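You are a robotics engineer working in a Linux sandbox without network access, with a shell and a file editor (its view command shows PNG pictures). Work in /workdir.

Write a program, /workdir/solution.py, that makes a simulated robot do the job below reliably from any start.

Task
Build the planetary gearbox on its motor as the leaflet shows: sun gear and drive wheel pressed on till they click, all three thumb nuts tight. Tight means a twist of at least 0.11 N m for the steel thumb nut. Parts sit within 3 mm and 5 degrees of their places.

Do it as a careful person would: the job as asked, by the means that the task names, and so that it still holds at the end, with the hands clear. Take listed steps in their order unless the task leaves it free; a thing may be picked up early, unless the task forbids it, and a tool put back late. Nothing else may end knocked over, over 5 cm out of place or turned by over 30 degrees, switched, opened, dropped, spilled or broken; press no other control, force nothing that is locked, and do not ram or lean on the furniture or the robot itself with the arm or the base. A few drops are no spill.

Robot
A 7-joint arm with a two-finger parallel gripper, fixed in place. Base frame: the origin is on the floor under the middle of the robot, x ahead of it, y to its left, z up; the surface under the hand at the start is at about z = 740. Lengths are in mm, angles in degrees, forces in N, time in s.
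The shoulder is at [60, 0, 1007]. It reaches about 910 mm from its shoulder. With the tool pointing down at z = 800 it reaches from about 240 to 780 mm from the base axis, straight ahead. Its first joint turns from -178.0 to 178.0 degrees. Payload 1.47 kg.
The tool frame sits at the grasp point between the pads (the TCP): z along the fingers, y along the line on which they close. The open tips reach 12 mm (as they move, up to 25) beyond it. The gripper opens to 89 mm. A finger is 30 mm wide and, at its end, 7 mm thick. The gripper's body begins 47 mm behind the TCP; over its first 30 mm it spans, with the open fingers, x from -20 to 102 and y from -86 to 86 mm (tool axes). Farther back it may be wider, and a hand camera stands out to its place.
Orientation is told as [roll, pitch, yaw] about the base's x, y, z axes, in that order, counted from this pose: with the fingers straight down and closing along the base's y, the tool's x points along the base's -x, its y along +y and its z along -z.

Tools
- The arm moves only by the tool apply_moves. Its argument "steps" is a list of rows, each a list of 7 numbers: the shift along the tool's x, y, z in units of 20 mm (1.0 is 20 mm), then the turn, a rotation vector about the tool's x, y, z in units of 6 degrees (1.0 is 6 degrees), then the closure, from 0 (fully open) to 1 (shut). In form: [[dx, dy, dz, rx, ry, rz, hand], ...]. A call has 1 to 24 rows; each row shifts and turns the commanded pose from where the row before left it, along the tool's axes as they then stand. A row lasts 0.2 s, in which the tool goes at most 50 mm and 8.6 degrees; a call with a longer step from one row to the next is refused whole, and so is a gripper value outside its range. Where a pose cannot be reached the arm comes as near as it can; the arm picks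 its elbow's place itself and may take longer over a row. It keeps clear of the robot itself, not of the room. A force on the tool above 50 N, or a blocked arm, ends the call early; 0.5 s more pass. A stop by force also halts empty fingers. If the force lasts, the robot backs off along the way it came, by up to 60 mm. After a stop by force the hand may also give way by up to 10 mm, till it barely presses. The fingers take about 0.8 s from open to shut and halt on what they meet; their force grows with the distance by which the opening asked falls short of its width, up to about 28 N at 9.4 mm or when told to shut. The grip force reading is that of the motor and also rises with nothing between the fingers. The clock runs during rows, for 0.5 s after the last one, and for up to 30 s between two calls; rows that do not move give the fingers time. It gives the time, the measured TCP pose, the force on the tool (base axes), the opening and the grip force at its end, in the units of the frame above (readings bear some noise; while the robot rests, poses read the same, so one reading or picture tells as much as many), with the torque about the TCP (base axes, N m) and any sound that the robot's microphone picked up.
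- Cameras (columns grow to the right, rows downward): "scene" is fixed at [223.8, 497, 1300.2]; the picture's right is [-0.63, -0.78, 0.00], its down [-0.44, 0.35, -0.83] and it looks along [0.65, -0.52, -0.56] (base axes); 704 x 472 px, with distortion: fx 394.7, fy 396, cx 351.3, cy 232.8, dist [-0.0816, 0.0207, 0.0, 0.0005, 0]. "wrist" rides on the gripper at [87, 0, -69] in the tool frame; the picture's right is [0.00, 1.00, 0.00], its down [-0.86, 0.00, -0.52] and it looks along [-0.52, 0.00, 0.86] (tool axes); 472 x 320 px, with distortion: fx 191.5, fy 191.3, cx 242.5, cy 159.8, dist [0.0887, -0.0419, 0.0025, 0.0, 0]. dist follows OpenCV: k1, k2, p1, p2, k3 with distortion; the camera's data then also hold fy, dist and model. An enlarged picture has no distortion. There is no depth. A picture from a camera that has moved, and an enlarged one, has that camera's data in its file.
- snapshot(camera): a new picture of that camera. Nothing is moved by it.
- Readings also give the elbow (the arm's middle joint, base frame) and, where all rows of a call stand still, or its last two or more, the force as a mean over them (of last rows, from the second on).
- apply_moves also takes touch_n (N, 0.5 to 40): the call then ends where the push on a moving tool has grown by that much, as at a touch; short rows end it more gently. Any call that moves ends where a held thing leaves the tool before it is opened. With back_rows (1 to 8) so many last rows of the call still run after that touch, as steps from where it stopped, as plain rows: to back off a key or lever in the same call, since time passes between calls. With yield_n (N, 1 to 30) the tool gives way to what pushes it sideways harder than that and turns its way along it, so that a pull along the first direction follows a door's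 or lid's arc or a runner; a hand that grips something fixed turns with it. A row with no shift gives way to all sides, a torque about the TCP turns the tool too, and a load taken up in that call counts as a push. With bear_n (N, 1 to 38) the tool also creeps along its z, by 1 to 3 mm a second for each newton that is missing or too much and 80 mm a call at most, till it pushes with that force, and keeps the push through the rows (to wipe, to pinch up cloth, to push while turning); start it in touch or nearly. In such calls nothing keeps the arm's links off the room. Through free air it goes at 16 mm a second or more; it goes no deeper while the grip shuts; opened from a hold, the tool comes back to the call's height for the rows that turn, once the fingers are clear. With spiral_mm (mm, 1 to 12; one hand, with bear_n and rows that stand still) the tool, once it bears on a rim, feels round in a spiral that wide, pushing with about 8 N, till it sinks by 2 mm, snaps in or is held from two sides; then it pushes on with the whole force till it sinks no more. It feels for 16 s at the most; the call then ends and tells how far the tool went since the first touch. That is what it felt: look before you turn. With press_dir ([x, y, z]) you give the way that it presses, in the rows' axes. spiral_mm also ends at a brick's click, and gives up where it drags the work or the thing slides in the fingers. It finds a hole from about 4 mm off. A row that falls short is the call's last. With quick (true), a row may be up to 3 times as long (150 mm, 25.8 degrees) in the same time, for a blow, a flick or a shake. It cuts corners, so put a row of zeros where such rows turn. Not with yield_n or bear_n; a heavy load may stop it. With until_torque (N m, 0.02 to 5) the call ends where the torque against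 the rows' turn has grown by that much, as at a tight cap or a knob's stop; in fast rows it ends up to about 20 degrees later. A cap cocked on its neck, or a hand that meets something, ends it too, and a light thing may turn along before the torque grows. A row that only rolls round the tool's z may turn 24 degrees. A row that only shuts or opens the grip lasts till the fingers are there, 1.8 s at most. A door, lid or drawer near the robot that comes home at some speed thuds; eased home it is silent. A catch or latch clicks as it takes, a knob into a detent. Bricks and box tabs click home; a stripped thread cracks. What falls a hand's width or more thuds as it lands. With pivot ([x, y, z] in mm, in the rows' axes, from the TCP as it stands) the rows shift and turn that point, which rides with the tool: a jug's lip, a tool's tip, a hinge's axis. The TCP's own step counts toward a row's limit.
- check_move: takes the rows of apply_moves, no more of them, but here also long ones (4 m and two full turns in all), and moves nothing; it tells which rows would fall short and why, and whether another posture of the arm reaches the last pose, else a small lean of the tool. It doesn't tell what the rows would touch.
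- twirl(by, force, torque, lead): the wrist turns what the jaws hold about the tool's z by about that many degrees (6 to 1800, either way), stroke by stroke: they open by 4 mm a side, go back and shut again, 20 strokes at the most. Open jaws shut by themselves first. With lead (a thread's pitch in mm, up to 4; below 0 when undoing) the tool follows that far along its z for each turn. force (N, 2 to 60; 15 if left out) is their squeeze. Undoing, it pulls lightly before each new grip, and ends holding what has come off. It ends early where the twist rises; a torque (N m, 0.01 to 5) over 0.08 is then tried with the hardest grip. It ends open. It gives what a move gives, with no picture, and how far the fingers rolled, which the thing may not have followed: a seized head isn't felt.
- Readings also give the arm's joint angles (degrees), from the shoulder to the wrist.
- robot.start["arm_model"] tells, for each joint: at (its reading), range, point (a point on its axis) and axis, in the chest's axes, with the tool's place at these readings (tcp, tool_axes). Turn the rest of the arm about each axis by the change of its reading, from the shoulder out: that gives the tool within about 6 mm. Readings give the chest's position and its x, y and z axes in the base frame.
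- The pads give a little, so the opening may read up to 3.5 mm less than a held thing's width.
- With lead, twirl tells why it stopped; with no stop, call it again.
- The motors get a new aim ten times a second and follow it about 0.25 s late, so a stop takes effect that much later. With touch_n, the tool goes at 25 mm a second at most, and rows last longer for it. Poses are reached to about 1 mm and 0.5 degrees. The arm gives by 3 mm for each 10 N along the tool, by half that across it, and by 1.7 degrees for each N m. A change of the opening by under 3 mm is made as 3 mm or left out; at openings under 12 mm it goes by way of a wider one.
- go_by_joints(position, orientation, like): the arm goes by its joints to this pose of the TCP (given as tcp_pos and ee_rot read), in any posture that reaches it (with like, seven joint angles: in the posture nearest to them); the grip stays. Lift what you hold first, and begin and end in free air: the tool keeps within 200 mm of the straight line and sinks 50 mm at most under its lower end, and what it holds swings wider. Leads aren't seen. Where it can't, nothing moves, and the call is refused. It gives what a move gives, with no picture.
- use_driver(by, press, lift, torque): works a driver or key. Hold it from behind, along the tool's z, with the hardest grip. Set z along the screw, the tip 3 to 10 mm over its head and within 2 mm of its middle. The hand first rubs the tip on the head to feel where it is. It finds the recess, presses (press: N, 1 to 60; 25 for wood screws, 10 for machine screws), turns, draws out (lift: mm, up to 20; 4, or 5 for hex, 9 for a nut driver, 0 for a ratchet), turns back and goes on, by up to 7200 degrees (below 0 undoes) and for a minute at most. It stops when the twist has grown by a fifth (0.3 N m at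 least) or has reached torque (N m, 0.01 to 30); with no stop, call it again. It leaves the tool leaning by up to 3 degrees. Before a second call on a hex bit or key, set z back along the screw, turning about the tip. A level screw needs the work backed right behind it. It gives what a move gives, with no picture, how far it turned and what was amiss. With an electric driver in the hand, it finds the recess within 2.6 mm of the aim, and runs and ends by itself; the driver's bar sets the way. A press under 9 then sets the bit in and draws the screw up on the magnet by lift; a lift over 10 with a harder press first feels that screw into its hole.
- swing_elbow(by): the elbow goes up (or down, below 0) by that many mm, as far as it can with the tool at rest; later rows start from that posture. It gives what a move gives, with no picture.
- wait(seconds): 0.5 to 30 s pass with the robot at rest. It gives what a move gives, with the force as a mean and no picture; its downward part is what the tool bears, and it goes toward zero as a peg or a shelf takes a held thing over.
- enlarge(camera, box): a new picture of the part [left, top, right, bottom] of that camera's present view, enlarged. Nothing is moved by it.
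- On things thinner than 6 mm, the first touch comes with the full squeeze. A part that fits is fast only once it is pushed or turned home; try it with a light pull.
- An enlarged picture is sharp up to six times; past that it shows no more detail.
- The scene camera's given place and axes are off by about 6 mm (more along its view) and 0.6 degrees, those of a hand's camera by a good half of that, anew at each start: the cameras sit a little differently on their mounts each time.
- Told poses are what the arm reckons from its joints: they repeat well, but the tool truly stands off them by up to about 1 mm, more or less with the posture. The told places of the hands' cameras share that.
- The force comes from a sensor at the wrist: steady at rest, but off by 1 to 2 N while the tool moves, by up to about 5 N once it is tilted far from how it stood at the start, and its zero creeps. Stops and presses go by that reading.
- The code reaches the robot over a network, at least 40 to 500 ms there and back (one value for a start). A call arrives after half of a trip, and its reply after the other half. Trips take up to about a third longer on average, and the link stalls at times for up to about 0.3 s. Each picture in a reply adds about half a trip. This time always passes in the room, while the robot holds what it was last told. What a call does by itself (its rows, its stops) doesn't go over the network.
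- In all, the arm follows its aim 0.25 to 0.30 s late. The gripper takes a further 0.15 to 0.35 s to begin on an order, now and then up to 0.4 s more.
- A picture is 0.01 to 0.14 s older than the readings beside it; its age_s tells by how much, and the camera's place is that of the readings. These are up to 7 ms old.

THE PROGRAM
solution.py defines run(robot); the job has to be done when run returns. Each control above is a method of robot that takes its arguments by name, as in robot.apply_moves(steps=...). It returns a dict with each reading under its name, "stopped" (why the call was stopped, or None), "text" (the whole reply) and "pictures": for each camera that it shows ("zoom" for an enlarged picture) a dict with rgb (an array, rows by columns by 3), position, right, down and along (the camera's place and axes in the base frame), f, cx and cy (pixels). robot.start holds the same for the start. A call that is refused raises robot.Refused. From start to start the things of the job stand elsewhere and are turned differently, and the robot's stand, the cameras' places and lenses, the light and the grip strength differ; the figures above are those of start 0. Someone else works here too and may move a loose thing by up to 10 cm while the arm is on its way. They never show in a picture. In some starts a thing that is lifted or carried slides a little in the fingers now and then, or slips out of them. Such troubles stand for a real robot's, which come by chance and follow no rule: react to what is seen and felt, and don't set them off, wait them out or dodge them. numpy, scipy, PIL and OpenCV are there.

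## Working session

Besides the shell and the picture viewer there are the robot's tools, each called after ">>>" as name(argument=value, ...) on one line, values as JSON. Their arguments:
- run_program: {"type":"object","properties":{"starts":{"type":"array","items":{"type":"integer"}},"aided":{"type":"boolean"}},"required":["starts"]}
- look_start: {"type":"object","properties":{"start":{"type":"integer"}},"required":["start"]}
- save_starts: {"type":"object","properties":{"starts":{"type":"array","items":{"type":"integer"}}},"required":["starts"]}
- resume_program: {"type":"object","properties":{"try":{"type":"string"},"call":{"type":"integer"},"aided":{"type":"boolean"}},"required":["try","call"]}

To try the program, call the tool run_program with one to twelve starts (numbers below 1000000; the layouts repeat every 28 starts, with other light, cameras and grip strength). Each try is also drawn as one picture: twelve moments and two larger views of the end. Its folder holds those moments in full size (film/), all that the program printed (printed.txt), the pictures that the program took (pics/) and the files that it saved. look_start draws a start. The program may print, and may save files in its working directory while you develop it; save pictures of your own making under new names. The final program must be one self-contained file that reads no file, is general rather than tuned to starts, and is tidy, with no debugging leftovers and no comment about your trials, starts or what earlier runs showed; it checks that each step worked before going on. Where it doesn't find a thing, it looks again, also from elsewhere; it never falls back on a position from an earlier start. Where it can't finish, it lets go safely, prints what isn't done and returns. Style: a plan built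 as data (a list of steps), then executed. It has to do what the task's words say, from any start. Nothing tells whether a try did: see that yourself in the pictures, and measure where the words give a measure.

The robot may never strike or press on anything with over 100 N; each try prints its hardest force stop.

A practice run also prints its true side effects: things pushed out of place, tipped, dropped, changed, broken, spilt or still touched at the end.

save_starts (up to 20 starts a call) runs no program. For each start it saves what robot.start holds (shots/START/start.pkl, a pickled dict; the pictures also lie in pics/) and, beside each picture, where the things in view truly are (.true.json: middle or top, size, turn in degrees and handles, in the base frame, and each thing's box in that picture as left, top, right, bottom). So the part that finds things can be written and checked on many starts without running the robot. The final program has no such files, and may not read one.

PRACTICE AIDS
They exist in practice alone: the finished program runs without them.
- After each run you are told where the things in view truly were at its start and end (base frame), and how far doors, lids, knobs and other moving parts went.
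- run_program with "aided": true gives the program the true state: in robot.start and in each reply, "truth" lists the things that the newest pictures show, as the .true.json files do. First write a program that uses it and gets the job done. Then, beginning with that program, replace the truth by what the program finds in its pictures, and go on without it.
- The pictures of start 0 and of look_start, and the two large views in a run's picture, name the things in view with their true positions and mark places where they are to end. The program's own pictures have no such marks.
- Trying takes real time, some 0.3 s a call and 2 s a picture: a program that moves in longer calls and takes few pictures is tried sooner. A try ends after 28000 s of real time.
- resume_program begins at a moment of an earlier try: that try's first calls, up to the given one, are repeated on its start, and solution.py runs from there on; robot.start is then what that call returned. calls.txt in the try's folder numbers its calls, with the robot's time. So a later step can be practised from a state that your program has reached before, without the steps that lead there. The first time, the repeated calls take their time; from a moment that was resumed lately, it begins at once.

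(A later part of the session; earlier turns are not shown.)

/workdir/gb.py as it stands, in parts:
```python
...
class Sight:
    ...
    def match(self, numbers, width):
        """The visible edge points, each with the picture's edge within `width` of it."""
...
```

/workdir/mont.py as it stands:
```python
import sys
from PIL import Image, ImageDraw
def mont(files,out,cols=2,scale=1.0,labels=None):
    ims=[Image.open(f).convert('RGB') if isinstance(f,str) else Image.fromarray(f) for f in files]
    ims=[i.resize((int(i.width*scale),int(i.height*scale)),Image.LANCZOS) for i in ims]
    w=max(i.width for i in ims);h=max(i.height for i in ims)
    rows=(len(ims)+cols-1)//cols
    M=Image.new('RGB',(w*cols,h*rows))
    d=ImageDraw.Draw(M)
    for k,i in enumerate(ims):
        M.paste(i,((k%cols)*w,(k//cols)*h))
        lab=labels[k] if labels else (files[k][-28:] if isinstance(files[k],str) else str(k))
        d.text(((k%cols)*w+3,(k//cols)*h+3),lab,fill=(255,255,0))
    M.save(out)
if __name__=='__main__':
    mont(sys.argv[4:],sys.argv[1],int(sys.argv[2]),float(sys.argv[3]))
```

```bash
cd /workdir; for s in 218 214; do echo == $s; grep -n -A75 "^ATSEAT" runs/025_start$s/log.txt | cut -d- -f2- | cut -c1-170 | grep -v "search" | head -80; done
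```

```text
== 218
0.6 -1.5 2.9] -3 q 0.82
#156 t212 mv1  P[496.2 -409.9 877.2] R[0.1 0.1 76.0] F[0.0 -0.1 -0.1] T[0.01 0.02 0.00] w16.4 g0.0 J3 -5  
#157 t215 mv11 {'touch_n': 4} P[496.0 -411.0 832.0] R[0.1 0.1 76.0] F[-0.2 -0.1 -0.2] T[0.00 -0.03 0.00] w16.4 g0.1 J3 -5  
#158 t216 mv2  P[496.0 -411.0 832.0] R[0.1 0.1 76.0] F[-0.1 -0.1 -0.2] T[0.01 -0.02 0.01] w10.9 g28.1 J3 -5  
   fit planet gear v[159] [496.64 -410.74 795.38] yaw 26.7 lean 0 q 0.67 n 68 d[-0.25 -1.43 -0.00] -1.6
GRIP planet gear [-0.31 -0.10 36.33] q 0.67 true [0.9 2.8 -3.7] tilt 0
#160 t221 mv17 {'touch_n': 15} P[496.1 -411.3 882.0] R[0.1 0.1 76.0] F[0.0 -0.3 -0.3] T[0.03 0.01 -0.01] w10.9 g28.4 J3 -6  
#161 t225 mv15  P[361.8 -506.1 822.2] R[0.0 0.1 120.7] F[0.0 -0.2 -0.2] T[0.03 0.01 0.00] w10.9 g28.0 J3 -1  
#162 t229 mv20 {'touch_n': 3} P[361.6 -506.5 779.6] R[-0.1 0.0 120.7] F[0.2 0.2 0.2] T[-0.02 0.01 0.00] w10.9 g27.4 J3 -1 STOP row 16: touch 
#163 t231 mv2  P[361.6 -506.5 779.6] R[-0.1 0.0 120.7] F[0.1 0.0 -0.1] T[-0.02 0.03 0.00] w20.7 g0.2 J3 -1  
#164 t233 mv5  P[362.2 -506.0 824.7] R[-0.1 0.0 120.7] F[0.1 0.1 -0.2] T[-0.02 0.02 -0.01] w20.7 g0.1 J3 -1  
GRASP planet gear True tilt 0 swing 0 wrist 1
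#165 t234 mv2  P[362.7 -507.2 821.7] R[-0.1 0.1 121.7] F[0.1 0.2 -0.2] T[-0.03 0.03 0.00] w20.7 g0.1 J3 -1  
CONFIRM planet gear True True [359.5 -503.8 749.2] lean 0 to 170 true [360.0, -503.0, 749.0] 0 -168.0
#167 t249 mv11 {'touch_n': 4} P[360.6 -505.4 776.3] R[-0.1 0.0 122.2] F[0.0 0.1 -0.2] T[-0.02 0.00 0.00] w20.7 g0.1 J3 -1  
#168 t251 mv2  P[360.7 -505.4 776.5] R[0.4 0.0 122.2] F[-0.0 0.0 -0.1] T[-0.01 -0.02 0.00] w10.9 g28.1 J3 -2  
   fit planet gear v[169] [359.72 -503.85 740.22] yaw 72.7 lean 0 q 0.79 n 68 d[0.14 -0.04 -0.00] 0.2
GRIP planet gear [-1.93 -0.15 35.95] q 0.79 true [-0.6 -0.2 -0.5] tilt 0
#170 t257 mv24  P[496.9 -409.3 876.1] R[0.3 0.1 80.5] F[0.1 -0.2 -0.1] T[0.03 0.01 -0.01] w10.9 g27.6 J3 -6  
   fit planet gear v[171] [497.26 -407.70 839.97] yaw 30.5 lean 0 q 0.74 n 68 d[-0.13 -0.16 -0.00] -0.5
HELD planet gear [-1.75 -0.05 35.96] q 0.74 true [-0.0 0.6 -0.1] tilt 0
   fit planet carrier v[172] [493.13 -422.26 788.03] yaw 74.7 lean 0 q 0.92 n 185 d[0.07 -0.11 0.00] -0.5
#173 t259 mv3  P[496.4 -410.0 857.7] R[0.6 -0.3 80.0] F[0.0 -0.1 0.0] T[0.02 0.00 0.00] w10.9 g27.8 J3 -6  
#174 t265 mv22 {'touch_n': 5} P[496.5 -409.8 828.5] R[0.6 -0.3 80.0] F[-0.3 0.2 0.8] T[0.00 -0.02 0.00] w10.9 g28.0 J3 -6 STOP row 22: touch 
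GAP planet gear 0.03
#175 t266 mv2  P[496.6 -409.8 828.5] R[1.0 0.1 80.0] F[-0.0 0.0 0.1] T[-0.01 0.01 0.00] w16.8 g0.1 J3 -7  
#176 t268 mv5  P[496.4 -409.0 873.2] R[1.0 0.1 80.0] F[0.0 -0.1 -0.1] T[0.02 0.01 -0.01] w16.8 g0.2 J3 -7  
#177 t270 mv1  P[496.5 -409.0 873.3] R[1.0 0.1 80.0] F[0.0 -0.1 -0.1] T[0.03 0.03 -0.01] w59.7 g0.0 J3 -7  
   fit planet gear v[178] [496.88 -407.93 793.24] yaw 29.8 lean 0 q 0.83 n 142 d[-0.21 -0.13 0.71] -0.1
SHOWS planet gear True
=== CHECKPOINT 3 after call 178
STEP 3 planet gear
   fit planet carrier v[179] [493.17 -422.12 788.03] yaw 75.6 lean 0 q 0.89 n 168 d[0.11 0.03 0.00] 0.5
   fit sun gear v[180] [493.01 -422.15 792.52] yaw -134.7 lean 0 q 0.94 n 166 d[-0.06 0.30 0.00] 0.9
GRASP planet gear True tilt 0 swing 0 wrist -1
#181 t277 mv18  P[552.6 -311.4 821.5] R[-0.1 0.2 146.2] F[0.0 -0.1 -0.1] T[0.02 0.02 -0.01] w21.4 g0.0 J3 3  
CONFIRM planet gear True True [551.3 -310.3 749.2] lean 0 to 147 true [551.0, -310.0, 749.0] 0 -164.0
#183 t291 mv11 {'touch_n': 4} P[553.1 -311.0 777.0] R[0.0 0.1 146.6] F[0.1 -0.1 0.0] T[0.02 0.02 0.00] w21.1 g0.1 J3 5  
#184 t292 mv1 {'touch_n': 4} P[553.3 -311.0 775.8] R[0.0 0.1 146.6] F[0.0 -0.2 -0.3] T[0.04 0.01 0.00] w21.1 g0.1 J3 5  
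#185 t294 mv2  P[553.3 -311.0 775.8] R[0.0 0.1 146.6] F[0.0 -0.1 -0.3] T[-0.01 0.02 0.00] w10.9 g28.2 J3 5  
   fit planet gear v[186] [551.41 -309.94 740.23] yaw 16.4 lean 0 q 0.82 n 67 d[-0.11 0.08 -0.00] -0.2
GRIP planet gear [-2.28 0.01 35.35] q 0.82 true [-0.5 -0.2 -0.4] tilt 0
#187 t300 mv24  P[532.9 -347.4 876.1] R[0.2 0.1 20.5] F[0.0 -0.2 -0.2] T[0.01 0.01 0.00] w10.9 g27.8 J3 -22  
#188 t302 mv6  P[476.1 -425.9 876.5] R[0.1 0.2 11.0] F[-0.0 -0.3 -0.1] T[0.01 0.04 0.00] w10.9 g27.7 J3 -23  
   fit planet gear v[189] [478.31 -425.49 841.20] yaw -117.3 lean 0 q 0.68 n 68 d[-0.14 0.08 -0.00] 1.9
HELD planet gear [-2.16 0.11 35.35] q 0.68 true [-0.1 -0.6 -0.1] tilt 0
   fit planet carrier v[190] [493.09 -422.22 788.03] yaw 81.0 lean 0 q 0.76 n 82 d[0.02 -0.06 0.00] 5.4
#191 t304 mv3  P[477.3 -428.2 856.1] R[-0.2 0.1 20.0] F[0.0 -0.2 0.0] T[0.04 0.01 0.00] w10.9 g27.7 J3 -22  
#192 t307 mv21 {'touch_n': 5} P[477.6 -429.1 850.9] R[-0.4 -0.1 20.0] F[-0.1 -0.1 0.3] T[0.05 -0.02 0.00] w10.9 g28.0 J3 -21 STOP row 8: touch 
GAP planet gear 23.03
#193 t313 mv6 {'bear_n': 8, 'spiral_mm': 2.5} P[475.0 -426.2 836.2] R[0.0 0.0 20.0] F[0.0 0.5 5.9] T[-0.02 0.00 0.01] w10.9 g28.0 J3 -21 STOP row 6: it sank and bears aga
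#194 t314 mv8 {'touch_n': 5} P[475.0 -426.2 836.2] R[0.0 0.0 20.0] F[0.2 0.0 0.5] T[-0.01 -0.03 0.01] w10.9 g27.6 J3 -21 STOP row 4: touch 
GAP planet gear 8.32
#195 t320 mv6 {'bear_n': 8, 'spiral_mm': 2.5} P[475.4 -424.4 827.3] R[-0.3 -0.4 20.5] F[-0.7 1.1 6.5] T[0.01 0.00 0.00] w10.9 g27.5 J3 -21 STOP row 6: it sank and bears a
#196 t321 mv2  P[475.5 -424.6 827.4] R[-0.3 -0.4 20.5] F[-0.1 0.0 0.2] T[0.00 0.00 0.01] w16.0 g0.5 J3 -21  
#197 t323 mv5  P[475.9 -425.4 871.9] R[-0.3 -0.4 20.5] F[0.1 -0.1 -0.3] T[0.03 0.02 0.00] w16.0 g0.1 J3 -22  
#198 t325 mv1  P[475.9 -425.4 871.6] R[-0.3 -0.4 20.5] F[0.1 -0.3 -0.3] T[0.03 0.02 0.00] w60.1 g0.2 J3 -22  
   fit planet gear v[199] [478.92 -427.08 792.33] yaw -96.5 lean 0 q 0.34 n 114 d[-0.16 0.51 -0.20] 11.8
SHOWS planet gear False
#200 t328 mv1  P[475.9 -425.4 871.6] R[-0.3 -0.4 20.5] F[0.1 -0.3 -0.3] T[0.06 0.01 0.00] w7.4 g0.0 J3 -22  
#201 t329 mv3  P[477.2 -428.1 861.6] R[-0.1 -0.1 20.5] F[-0.1 0.0 -0.2] T[0.01 -0.01 0.00] w7.4 g0.1 J3 -22  
#202 t333 mv20 {'touch_n': 4} P[477.3 -428.0 839.8] R[-0.1 -0.1 20.5] F[-0.3 0.1 1.0] T[0.04 -0.01 0.01] w7.4 g0.0 J3 -22 STOP row 18: touch 
#203 t337 mv12 {'bear_n': 10.0} P[477.4 -428.3 839.4] R[-0.2 -0.2 20.5] F[-2.9 2.7 9.2] T[0.16 0.02 0.02] w8.2 g1.3 J3 -22  
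#204 t338 mv2  P[477.1 -428.0 847.9] R[-0.1 -0.1 20.5] F[0.1 -0.1 -0.2] T[0.02 0.02 0.00] w7.4 g0.1 J3 -22  
#205 t339 mv2  P[477.5 -428.4 867.0] R[-0.1 -0.1 20.5] F[0.2 0.0 -0.3] T[0.01 0.03 0.00] w7.4 g0.2 J3 -23  
PUSH planet gear 10.0 4.12 False
TAKEBACK planet gear
#206 t341 mv1  P[477.4 -428.4 866.8] R[-0.1 -0.1 20.5] F[0.1 0.0 -0.4] T[0.00 0.01 -0.01] w16.4 g0.1 J3 -23  
#207 t343 mv10 {'touch_n': 4} P[477.5 -428.3 833.7] R[-0.1 -0.1 20.5] F[0.3 -0.2 -0.6] T[0.03 0.05 0.00] w16.4 g0.1 J3 -22 STOP row 9: touch 
#208 t345 mv2  P[477.2 -427.8 835.4] R[0.0 -0.1 20.6] F[-1.4 1.6 2.0] T[0.07 0.04 0.03] w4.7 g26.2 J3 -22  
#209 t347 mv2  P[477.2 -427.7 835.4] R[-0.1 -0.1 20.5] F[-0.0 -0.0 -0.1] T[0.01 -0.01 0.00] w21.8 g0.1 J3 -22  
#210 t349 mv5  P[476.6 -427.9 878.8] R[-0.1 -0.1 20.5] F[0.1 -0.2 -0.2] T[0.03 0.03 -0.01] w21.8 g0.1 J3 -23  
MISSED planet gear
#211 t350 mv2  P[476.6 -427.9 878.7] R[-0.1 -0.1 20.5] F[0.0 -0.3 -0.2] T[0.06 0.01 0.00] w16.0 g0.1 J3 -23  
== 214
213:ATSEAT planet gear None
#134 t170 mv11  P[590.9 -35.3 930.2] R[0.3 15.1 176.6] F[-0.6 -0.2 0.4] T[0.03 -0.04 0.02] w88.9 g0.1 J3 -2  
#151 t218 mv8  P[538.9 -32.4 999.7] R[-0.1 0.2 176.5] F[-0.6 0.1 0.5] T[-0.04 -0.01 0.01] w88.9 g0.1 J3 -2  
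NOTE planet gear True [632.0 -19.7 753.3] lean 90 q 0.46
GRASP planet gear True tilt 0 swing 0 wrist 2
#162 t251 mv18  P[646.0 302.5 820.9] R[0.0 -0.1 -150.0] F[-0.6 -0.1 0.1] T[0.02 -0.08 0.01] w21.4 g0.1 J3 10  
CONFIRM planet gear True True [646.4 303.0 748.9] lean 0 to -142 true [646.0, 304.0, 749.0] 0 109.0
#164 t266 mv11 {'touch_n': 4} P[648.7 304.1 776.7] R[0.0 -0.1 -151.0] F[-0.5 0.1 0.4] T[-0.01 -0.05 0.01] w21.4 g0.2 J3 9  
#165 t267 mv1 {'touch_n': 4} P[648.7 304.2 776.8] R[0.0 -0.1 -151.0] F[-0.4 0.1 0.4] T[-0.01 -0.04 0.01] w21.4 g0.1 J3 9  
#166 t268 mv2  P[648.8 304.3 775.9] R[0.0 -0.1 -151.0] F[-0.5 0.1 0.4] T[0.00 -0.08 0.01] w10.9 g26.8 J3 9  
   fit planet gear v[167] [646.56 302.73 739.93] yaw 19.3 lean 0 q 0.78 n 67 d[0.10 -0.07 -0.00] 0.2
GRIP planet gear [-2.51 0.10 35.69] q 0.78 true [-0.6 0.0 -0.2] tilt 0
#168 t274 mv24  P[662.6 53.6 847.4] R[-0.2 0.1 154.6] F[-0.4 -0.2 -0.2] T[0.03 -0.04 0.01] w10.9 g27.2 J3 -3  
#169 t276 mv8  P[640.8 -38.5 876.3] R[0.2 0.1 145.7] F[-0.5 -0.4 0.2] T[0.03 -0.01 0.01] w10.9 g26.5 J3 -7  
   fit planet gear v[170] [638.81 -37.06 840.21] yaw -44.1 lean 1 q 0.77 n 67 d[0.05 -0.01 -0.00] -0.1
HELD planet gear [-2.46 0.09 35.69] q 0.77 true [0.3 0.3 -0.6] tilt 0
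   fit planet carrier v[171] [646.86 -50.33 787.73] yaw 0.2 lean 0 q 0.77 n 160 d[-0.41 -0.14 0.00] -0.1
#172 t278 mv3  P[641.6 -38.9 857.4] R[-0.3 -0.1 145.7] F[-0.6 -0.3 0.4] T[0.05 -0.07 0.01] w10.9 g27.2 J3 -7  
#173 t281 mv22 {'touch_n': 5} P[641.7 -38.7 845.4] R[-0.2 -0.2 145.7] F[-0.4 -0.2 0.4] T[0.04 -0.03 0.01] w10.9 g26.8 J3 -6 STOP row 11: touch 
GAP planet gear 17.49
#174 t298 mv6 {'bear_n': 8, 'spiral_mm': 2.5} P[646.9 -35.4 843.6] R[0.4 0.1 146.2] F[-1.2 1.4 8.1] T[-0.19 0.03 -0.06] w10.9 g26.7 J3 -7  {'the tool went since the first
#175 t299 mv13 {'touch_n': 5} P[647.2 -35.7 844.1] R[0.3 0.4 145.4] F[-1.1 -0.3 1.9] T[0.00 -0.06 0.01] w10.9 g27.0 J3 -7 STOP row 4: touch 
GAP planet gear 16.17
#176 t314 mv6 {'bear_n': 8, 'spiral_mm': 2.5} P[641.9 -38.9 843.7] R[0.3 0.9 144.6] F[-2.0 -0.1 8.2] T[-0.12 -0.03 0.01] w10.9 g27.2 J3 -7  {'the tool went since the firs
#177 t316 mv2  P[641.9 -38.8 844.5] R[0.3 1.0 144.6] F[-0.8 0.1 2.8] T[-0.03 -0.07 0.01] w16.0 g0.1 J3 -7  
#178 t318 mv5  P[639.5 -39.2 883.5] R[0.5 0.4 145.6] F[-0.4 0.1 0.3] T[-0.02 -0.03 0.02] w16.0 g0.2 J3 -7  
#179 t319 mv1  P[639.5 -39.2 883.5] R[0.5 0.4 145.6] F[-0.3 0.2 0.4] T[-0.03 -0.04 0.01] w8.2 g0.0 J3 -7  
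#180 t320 mv4  P[640.9 -38.2 860.2] R[-0.4 0.1 145.6] F[-0.4 0.2 0.6] T[-0.03 -0.04 0.02] w8.2 g0.1 J3 -7  
#181 t324 mv20 {'touch_n': 4} P[641.3 -38.3 844.3] R[-0.4 0.1 145.6] F[-0.9 0.6 1.6] T[-0.04 -0.05 0.01] w8.2 g0.1 J3 -7 STOP row 15: touch 
#182 t327 mv12 {'bear_n': 10.0} P[644.7 -36.9 838.4] R[-0.9 0.8 145.7] F[0.4 1.3 7.0] T[-0.05 -0.14 0.03] w10.1 g2.4 J3 -6  
#183 t328 mv2  P[640.5 -38.5 845.8] R[-0.2 -0.1 145.8] F[-0.4 -0.2 0.5] T[0.03 -0.03 0.01] w8.2 g0.1 J3 -7  
#184 t329 mv2  P[641.4 -39.3 860.9] R[0.3 -0.1 145.8] F[-0.3 -0.4 0.9] T[0.05 -0.03 0.01] w8.2 g0.0 J3 -7  
PUSH planet gear 10.0 3.42 False
TAKEBACK planet gear
#185 t330 mv1  P[640.5 -39.0 860.7] R[0.3 -0.1 145.8] F[-0.3 -0.1 0.7] T[0.02 -0.03 0.00] w16.0 g0.0 J3 -7  
#186 t333 mv10 {'touch_n': 4} P[641.0 -38.6 827.3] R[0.3 -0.1 145.8] F[0.0 0.1 1.0] T[-0.04 -0.01 0.01] w16.0 g0.0 J3 -7 STOP row 9: touch 
#187 t334 mv2  P[640.5 -39.6 828.0] R[0.4 -0.1 145.7] F[-1.0 -0.9 1.6] T[-0.07 0.02 0.00] w10.9 g27.2 J3 -7  
   fit planet gear v[188] [639.00 -38.30 795.65] yaw -48.7 lean 0 q 0.32 n 66 d[0.25 -0.11 -0.00] -4.5
GRIP planet gear [-1.75 -0.12 31.91] q 0.32 true [-1.0 0.7 -3.1] tilt 0
#189 t336 mv2  P[641.0 -38.6 827.1] R[0.1 -0.1 145.6] F[-0.6 -0.4 2.1] T[0.01 -0.01 0.01] w20.7 g0.0 J3 -7  
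#190 t338 mv5  P[641.0 -39.3 872.0] R[0.1 -0.1 145.6] F[-0.1 0.0 0.0] T[-0.01 0.01 0.01] w20.7 g0.0 J3 -7  
MISSED planet gear
#191 t339 mv2  P[641.1 -39.2 872.0] R[0.1 -0.2 145.7] F[-0.1 0.1 0.1] T[0.00 0.03 0.01] w16.0 g0.0 J3 -7  
#192 t341 mv5  P[640.6 -39.0 917.1] R[0.1 -0.1 145.6] F[-0.5 0.1 0.2] T[-0.01 -0.06 0.01] w16.0 g0.1 J3 -7  
Traceback (most recent call last):
  File "solution.py", line 15, in run
    B.perform(st)
    ~~~~~~~~~^^^^
  File "/workdir/gb.py", line 1693, in perform
    if seat is not None and getattr(self, step.finish)(step, seat):
                            ~~~~~~~~~~~~~~~~~~~~~~~~~~^^^^^^^^^^^^
  File "/workdir/gb.py", line 1611, in settle
    self.take_back(step, raised(seat, height))
    ~~~~~~~~~~~~~~^^^^^^^^^^^^^^^^^^^^^^^^^^^^
  File "/workdir/hook.py", line 104, in g
    r=f(self,*a,**k)
  File "/workdir/gb.py", line 1631, in take_back
    raise Trouble(f"the {step.shape.name} sticks, and is not known to be home")
gb.Trouble: the planet gear sticks, and is not known to be home

TRUTH scene [('planet carrier', [647.0, -50.0, 802.0], 36.0, 0), ('planet gear', [638.0, -38.0, 801.0], 55.0, 0), ('planet gear', [676.0, -223.0, 748.0], 141.0, 110), ('p
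```

```bash
cd /workdir; cat t3.py; python3 t3.py 025_start218 2 179 190 199
```

```text
import sys,pickle,numpy as np
from hook import *
from mont import mont
run=sys.argv[1]; k=float(sys.argv[2]); ids=[int(a) for a in sys.argv[3:]]
F=pickle.load(open(run+'/fits.pkl','rb'));S={s.name:s for s in KINDS}
ims=[];lab=[]
for i in ids:
    fs=[f for f in F if f['ids']==[abs(i)]]
    v=loadview(run,abs(i))
    if fs and i>0:
        f=max(fs,key=lambda f:f['q'])
        bl=[(S[b] if isinstance(b,str) else Hand(b),w) for b,w in f['blockers']]
        ims.append(overlay(v,S.get(f['shape']) or getattr(gb,'GEARS'),f['pose'],bl,k=k));lab.append(f"{i} {f['shape']} {f['q']:.2f}")
    else:
        ims.append(cv2.resize((v.image**2).astype(np.uint8),None,fx=k,fy=k,interpolation=cv2.INTER_CUBIC));lab.append(str(i))
mont(ims,'tmp/o.png',cols=3 if k<1.3 else 2,labels=lab)Traceback (most recent call last):
  File "/workdir/t3.py", line 5, in <module>
    F=pickle.load(open(run+'/fits.pkl','rb'));S={s.name:s for s in KINDS}
                  ~~~~^^^^^^^^^^^^^^^^^^^^^^
FileNotFoundError: [Errno 2] No such file or directory: '025_start218/fits.pkl'
```

View /workdir/tmp/o.png

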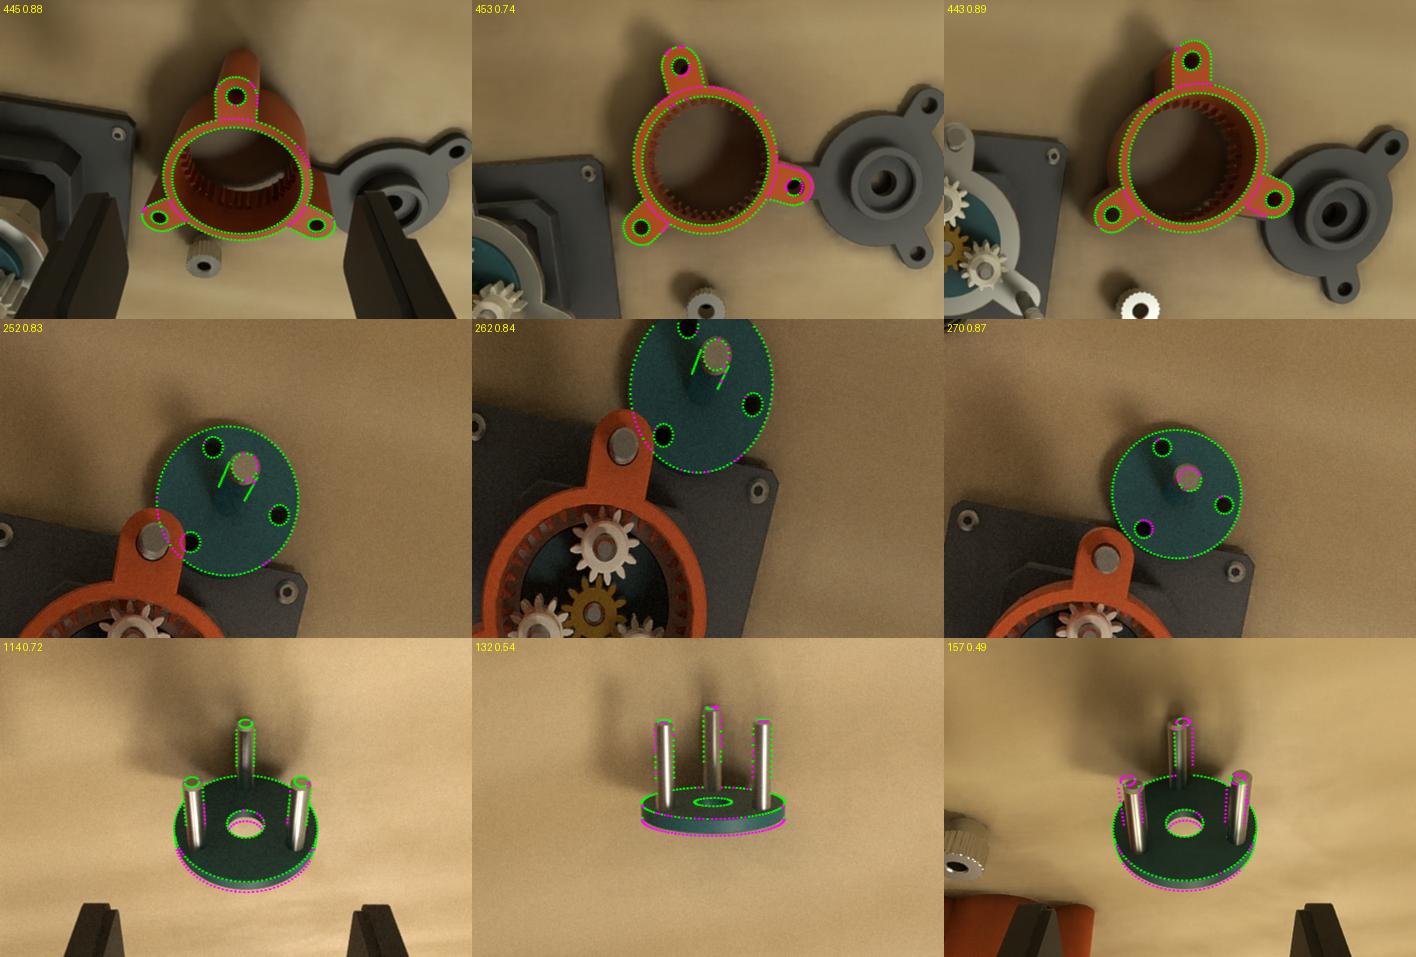

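```bash
cd /workdir; python3 t3.py runs/025_start218 1.4 179 190 199 -190
```

```text
(no output)
```

View /workdir/tmp/o.png

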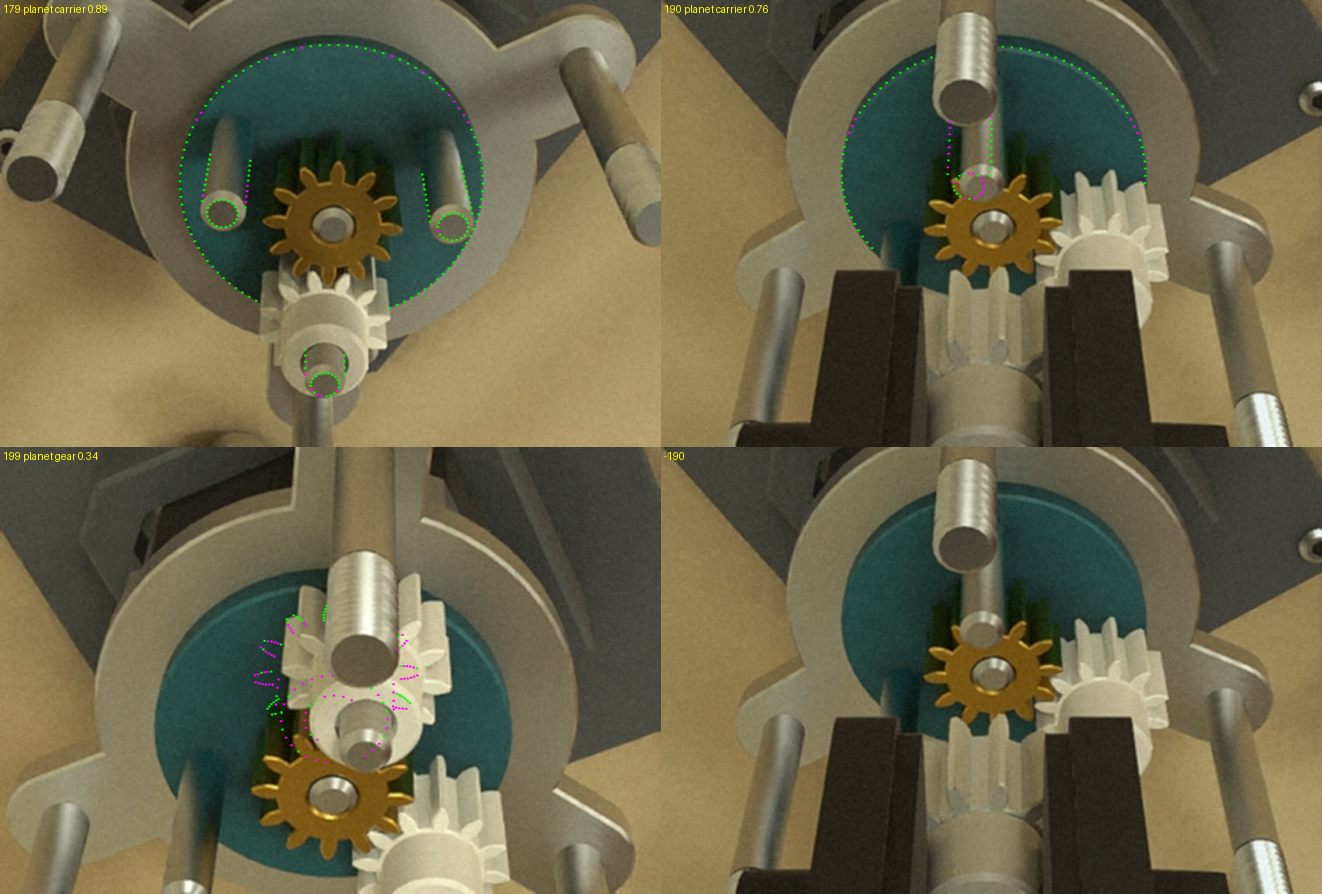

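```bash
cd /workdir; cat > tmp/a1.py <<'EOF'
import glob,re,collections,numpy as np
rows=collections.defaultdict(list)
for d in sorted(glob.glob('runs/02[0-5]_*')):
    step=None;prev=''
    for l in open(d+'/log.txt'):
        if l.startswith('STEP'): step=int(l.split()[1])
        m=re.match(r'   fit (planet carrier|sun gear) v\[(\d+)\].* q (\S+) n (\d+) d\[(.*)\] (\S+)',l)
        if m and step in(2,3,4,6):
            kind=m.group(1)+(' held' if prev.startswith('HELD') else ' follow')
            rows[(step,kind)].append((float(m.group(6)),float(m.group(3)),int(m.group(4)),d[5:],m.group(2)))
        prev=l
for k,v in sorted(rows.items()):
    a=np.array([r[:3] for r in v]);print(k,len(v),'dyaw sd %.2f'%a[:,0].std(),'q %.2f min %.2f'%(a[:,1].mean(),a[:,1].min()),'n %.0f min %.0f'%(a[:,2].mean(),a[:,2].min()))
    if 'held' in k[1]: print('    ',[r for r in v if abs(r[0])>(1.5 if k[0]<6 else 3)])
EOF
python3 tmp/a1.py
```

```text
(2, 'planet carrier follow') 32 dyaw sd 2.00 q 0.82 min 0.72 n 91 min 85
(2, 'planet carrier held') 34 dyaw sd 0.78 q 0.87 min 0.75 n 142 min 87
     [(3.2, 0.81, 87, '023_start198', '189'), (2.5, 0.86, 178, '024_start211', '264')]
(2, 'sun gear follow') 32 dyaw sd 1.93 q 0.94 min 0.84 n 43 min 37
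(3, 'planet carrier follow') 32 dyaw sd 1.28 q 0.88 min 0.79 n 162 min 159
(3, 'planet carrier held') 34 dyaw sd 2.42 q 0.79 min 0.71 n 124 min 82
     [(5.7, 0.78, 86, '023_start189', '275'), (-4.4, 0.75, 86, '024_start209', '125'), (-9.3, 0.74, 87, '024_start211', '329'), (5.4, 0.76, 82, '025_start218', '190'), (5.4, 0.75, 84, '025_start222', '159')]
(3, 'sun gear follow') 32 dyaw sd 0.63 q 0.94 min 0.84 n 150 min 125
(4, 'planet carrier follow') 29 dyaw sd 2.88 q 0.81 min 0.71 n 133 min 76
(4, 'planet carrier held') 25 dyaw sd 2.65 q 0.79 min 0.72 n 81 min 75
     [(2.2, 0.86, 75, '021_start179', '221'), (-9.7, 0.74, 78, '023_start193', '213'), (5.4, 0.76, 75, '024_start204', '190'), (1.6, 0.87, 76, '024_start205', '247'), (5.5, 0.78, 76, '024_start209', '171'), (-1.7, 0.73, 77, '025_start221', '157')]
(4, 'sun gear follow') 29 dyaw sd 2.06 q 0.90 min 0.78 n 139 min 59
(6, 'planet carrier held') 21 dyaw sd 2.75 q 0.89 min 0.81 n 49 min 36
     [(-8.1, 0.86, 61, '023_start193', '264'), (3.6, 0.81, 39, '024_start204', '304'), (7.6, 0.93, 60, '024_start209', '284')]
```

```bash
cd /workdir; cat > tmp/a2.py <<'EOF'
import glob,re,collections,numpy as np
for d in sorted(glob.glob('runs/02[0-5]_*')):
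    step=None;prev='';out=[]
    try: L=open(d+'/log.txt').readlines()
    except: continue
    for l in L:
        if l.startswith('STEP'): step=int(l.split()[1]);out.append('|')
        m=re.match(r'   fit (planet carrier) v\[(\d+)\].* yaw (\S+) .* q (\S+) n (\d+) d\[(.*)\] (\S+)',l)
        if m and step in(2,3,4,6):
            out.append('%s%s:%.1f'%('h' if prev.startswith('HELD') else 'f',m.group(2),(float(m.group(3))+60)%120-60))
        if 'spiral' in l and step in (2,3,4,6): out.append('SP')
        prev=l
    s=' '.join(out).strip('| ')
    if s: print(d[5:8],d[-3:],s)
EOF
python3 tmp/a2.py
```

```text
020 168 SP
020 176 SP
021 179 f90:0.5 h128:0.3 | f135:0.1 h145:0.0 | f152:1.1 h221:3.3 | | h325:1.7
021 180 f115:1.8 h124:1.9 | f131:2.7 h172:2.6 SP | f180:3.8
021 181 f92:-0.2 h124:-0.6 | f131:0.5 h196:0.5 | f203:-0.8
021 182 f104:-4.3 h114:-4.9 | f121:-4.4 h158:-4.2 SP | f166:-8.2 h212:-7.4 | | h258:-8.0
021 187 f131:-0.3 h176:-0.4 | f183:0.7 h195:0.9 | f202:0.7 h245:0.5 | | h284:-0.4
023 189 f187:1.7 h237:1.2 | f244:1.4 h275:7.1 SP SP | f285:7.7 h419:9.2
023 190 f109:-45.4 h156:-45.6 | f163:-47.0 h376:-47.2 SP
023 191 f126:0.5 h135:0.5 | f142:-3.0 h179:-2.0 SP | f187:-0.1 h198:-1.5 | | h239:-0.4
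023 193 f128:0.2 h157:-0.1 | f164:-0.7 h175:-0.8 | f182:-0.3 h213:-10.0 | | h264:-8.4
023 194 f96:1.0 h154:0.9 | f161:2.9 h171:2.8 | f178:3.8
023 195 f137:0.5 h148:0.1 | f155:-0.5 h186:-0.5 | f193:-0.4 h202:0.7
023 197 f251:-0.5 h262:-0.5 | f269:-0.8 h289:-0.8 SP | f297:-2.9 h331:-3.3 | | h439:-2.0
023 198 f151:-5.1 h189:-1.9 | f196:-2.3 h219:-2.3 | f226:-1.2
024 201 f208:0.1 h218:0.3 | f225:1.6 h254:1.7 | f261:0.9 h284:0.1 SP | | h343:0.2
024 202 f146:-0.6 h166:0.1 h218:-0.2 | f225:1.1 h283:0.8 | f290:-0.1 h332:-0.1 | | h432:0.7
024 203 f223:0.2 h233:0.3 | f240:1.6 h340:1.4 | f347:2.7 h458:4.0 | | h507:1.8 SP
024 204 f132:-4.9 h142:-4.5 | f149:-4.3 h160:-4.4 | f167:-2.3 h190:3.1 SP | | h287:-0.4 SP h304:1.3
024 205 f138:0.5 h147:0.0 | f163:0.2 h174:0.0 | f190:0.1 h247:1.6 | | h278:0.4
024 207 f138:-0.6 h218:0.0 | f225:1.1 h244:1.4 | f260:0.9 h285:1.8 | | h331:0.1
024 209 f100:-0.4 h109:-0.4 | f116:-0.1 h125:-4.5 | f141:-1.1 h171:4.4 | | h284:6.5
024 211 f255:23.7 h264:26.2 | f280:25.9 h329:16.6 SP | f337:15.0 h387:15.1 | | h417:17.4 SP
025 212 f108:0.1 h118:0.2 | f125:-0.4 h135:-0.8 | f142:0.6 h151:0.8 | | h196:0.1
025 213 f153:-1.7 h162:-1.8 | f169:-1.6 h180:-1.6 | f187:-3.0 h199:-3.5 SP | | h244:-1.1
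025 214 f101:0.1 h110:0.1 | f117:0.4 h127:0.3 h171:0.2 SP SP
025 216 f134:-0.7 h153:0.2 SP | f161:-1.3 h179:-1.2 SP | f193:-6.1 h203:-6.8
025 217 f90:1.3 h100:0.5 | f115:0.2 h125:0.0 | f132:1.0 h160:2.3 SP
025 218 f138:-44.9 h147:-45.0 h172:-45.3 | f179:-44.4 h190:-39.0 SP SP
025 219 f235:0.0 h245:-0.2 | f252:0.1 h261:0.2 SP | f269:0.5 h287:0.1 | | h327:-1.3
025 220 f117:-0.4 h127:-0.4 | f134:-0.2 h147:-0.2 | f154:-0.4 h167:-0.5 | | h205:0.4
025 221 f107:3.3 h116:3.6 | f123:2.7 h132:2.7 | f139:1.3 h157:-0.4
025 222 f131:1.6 h141:1.1 | f148:-0.1 h159:5.3 SP SP | f169:2.1 h191:3.5 | | h220:3.5
025 223 f131:0.6 h140:0.3 | f147:-0.7 h158:-0.8 h185:0.4 SP | f193:2.1 h204:2.7 | | h250:1.7
```

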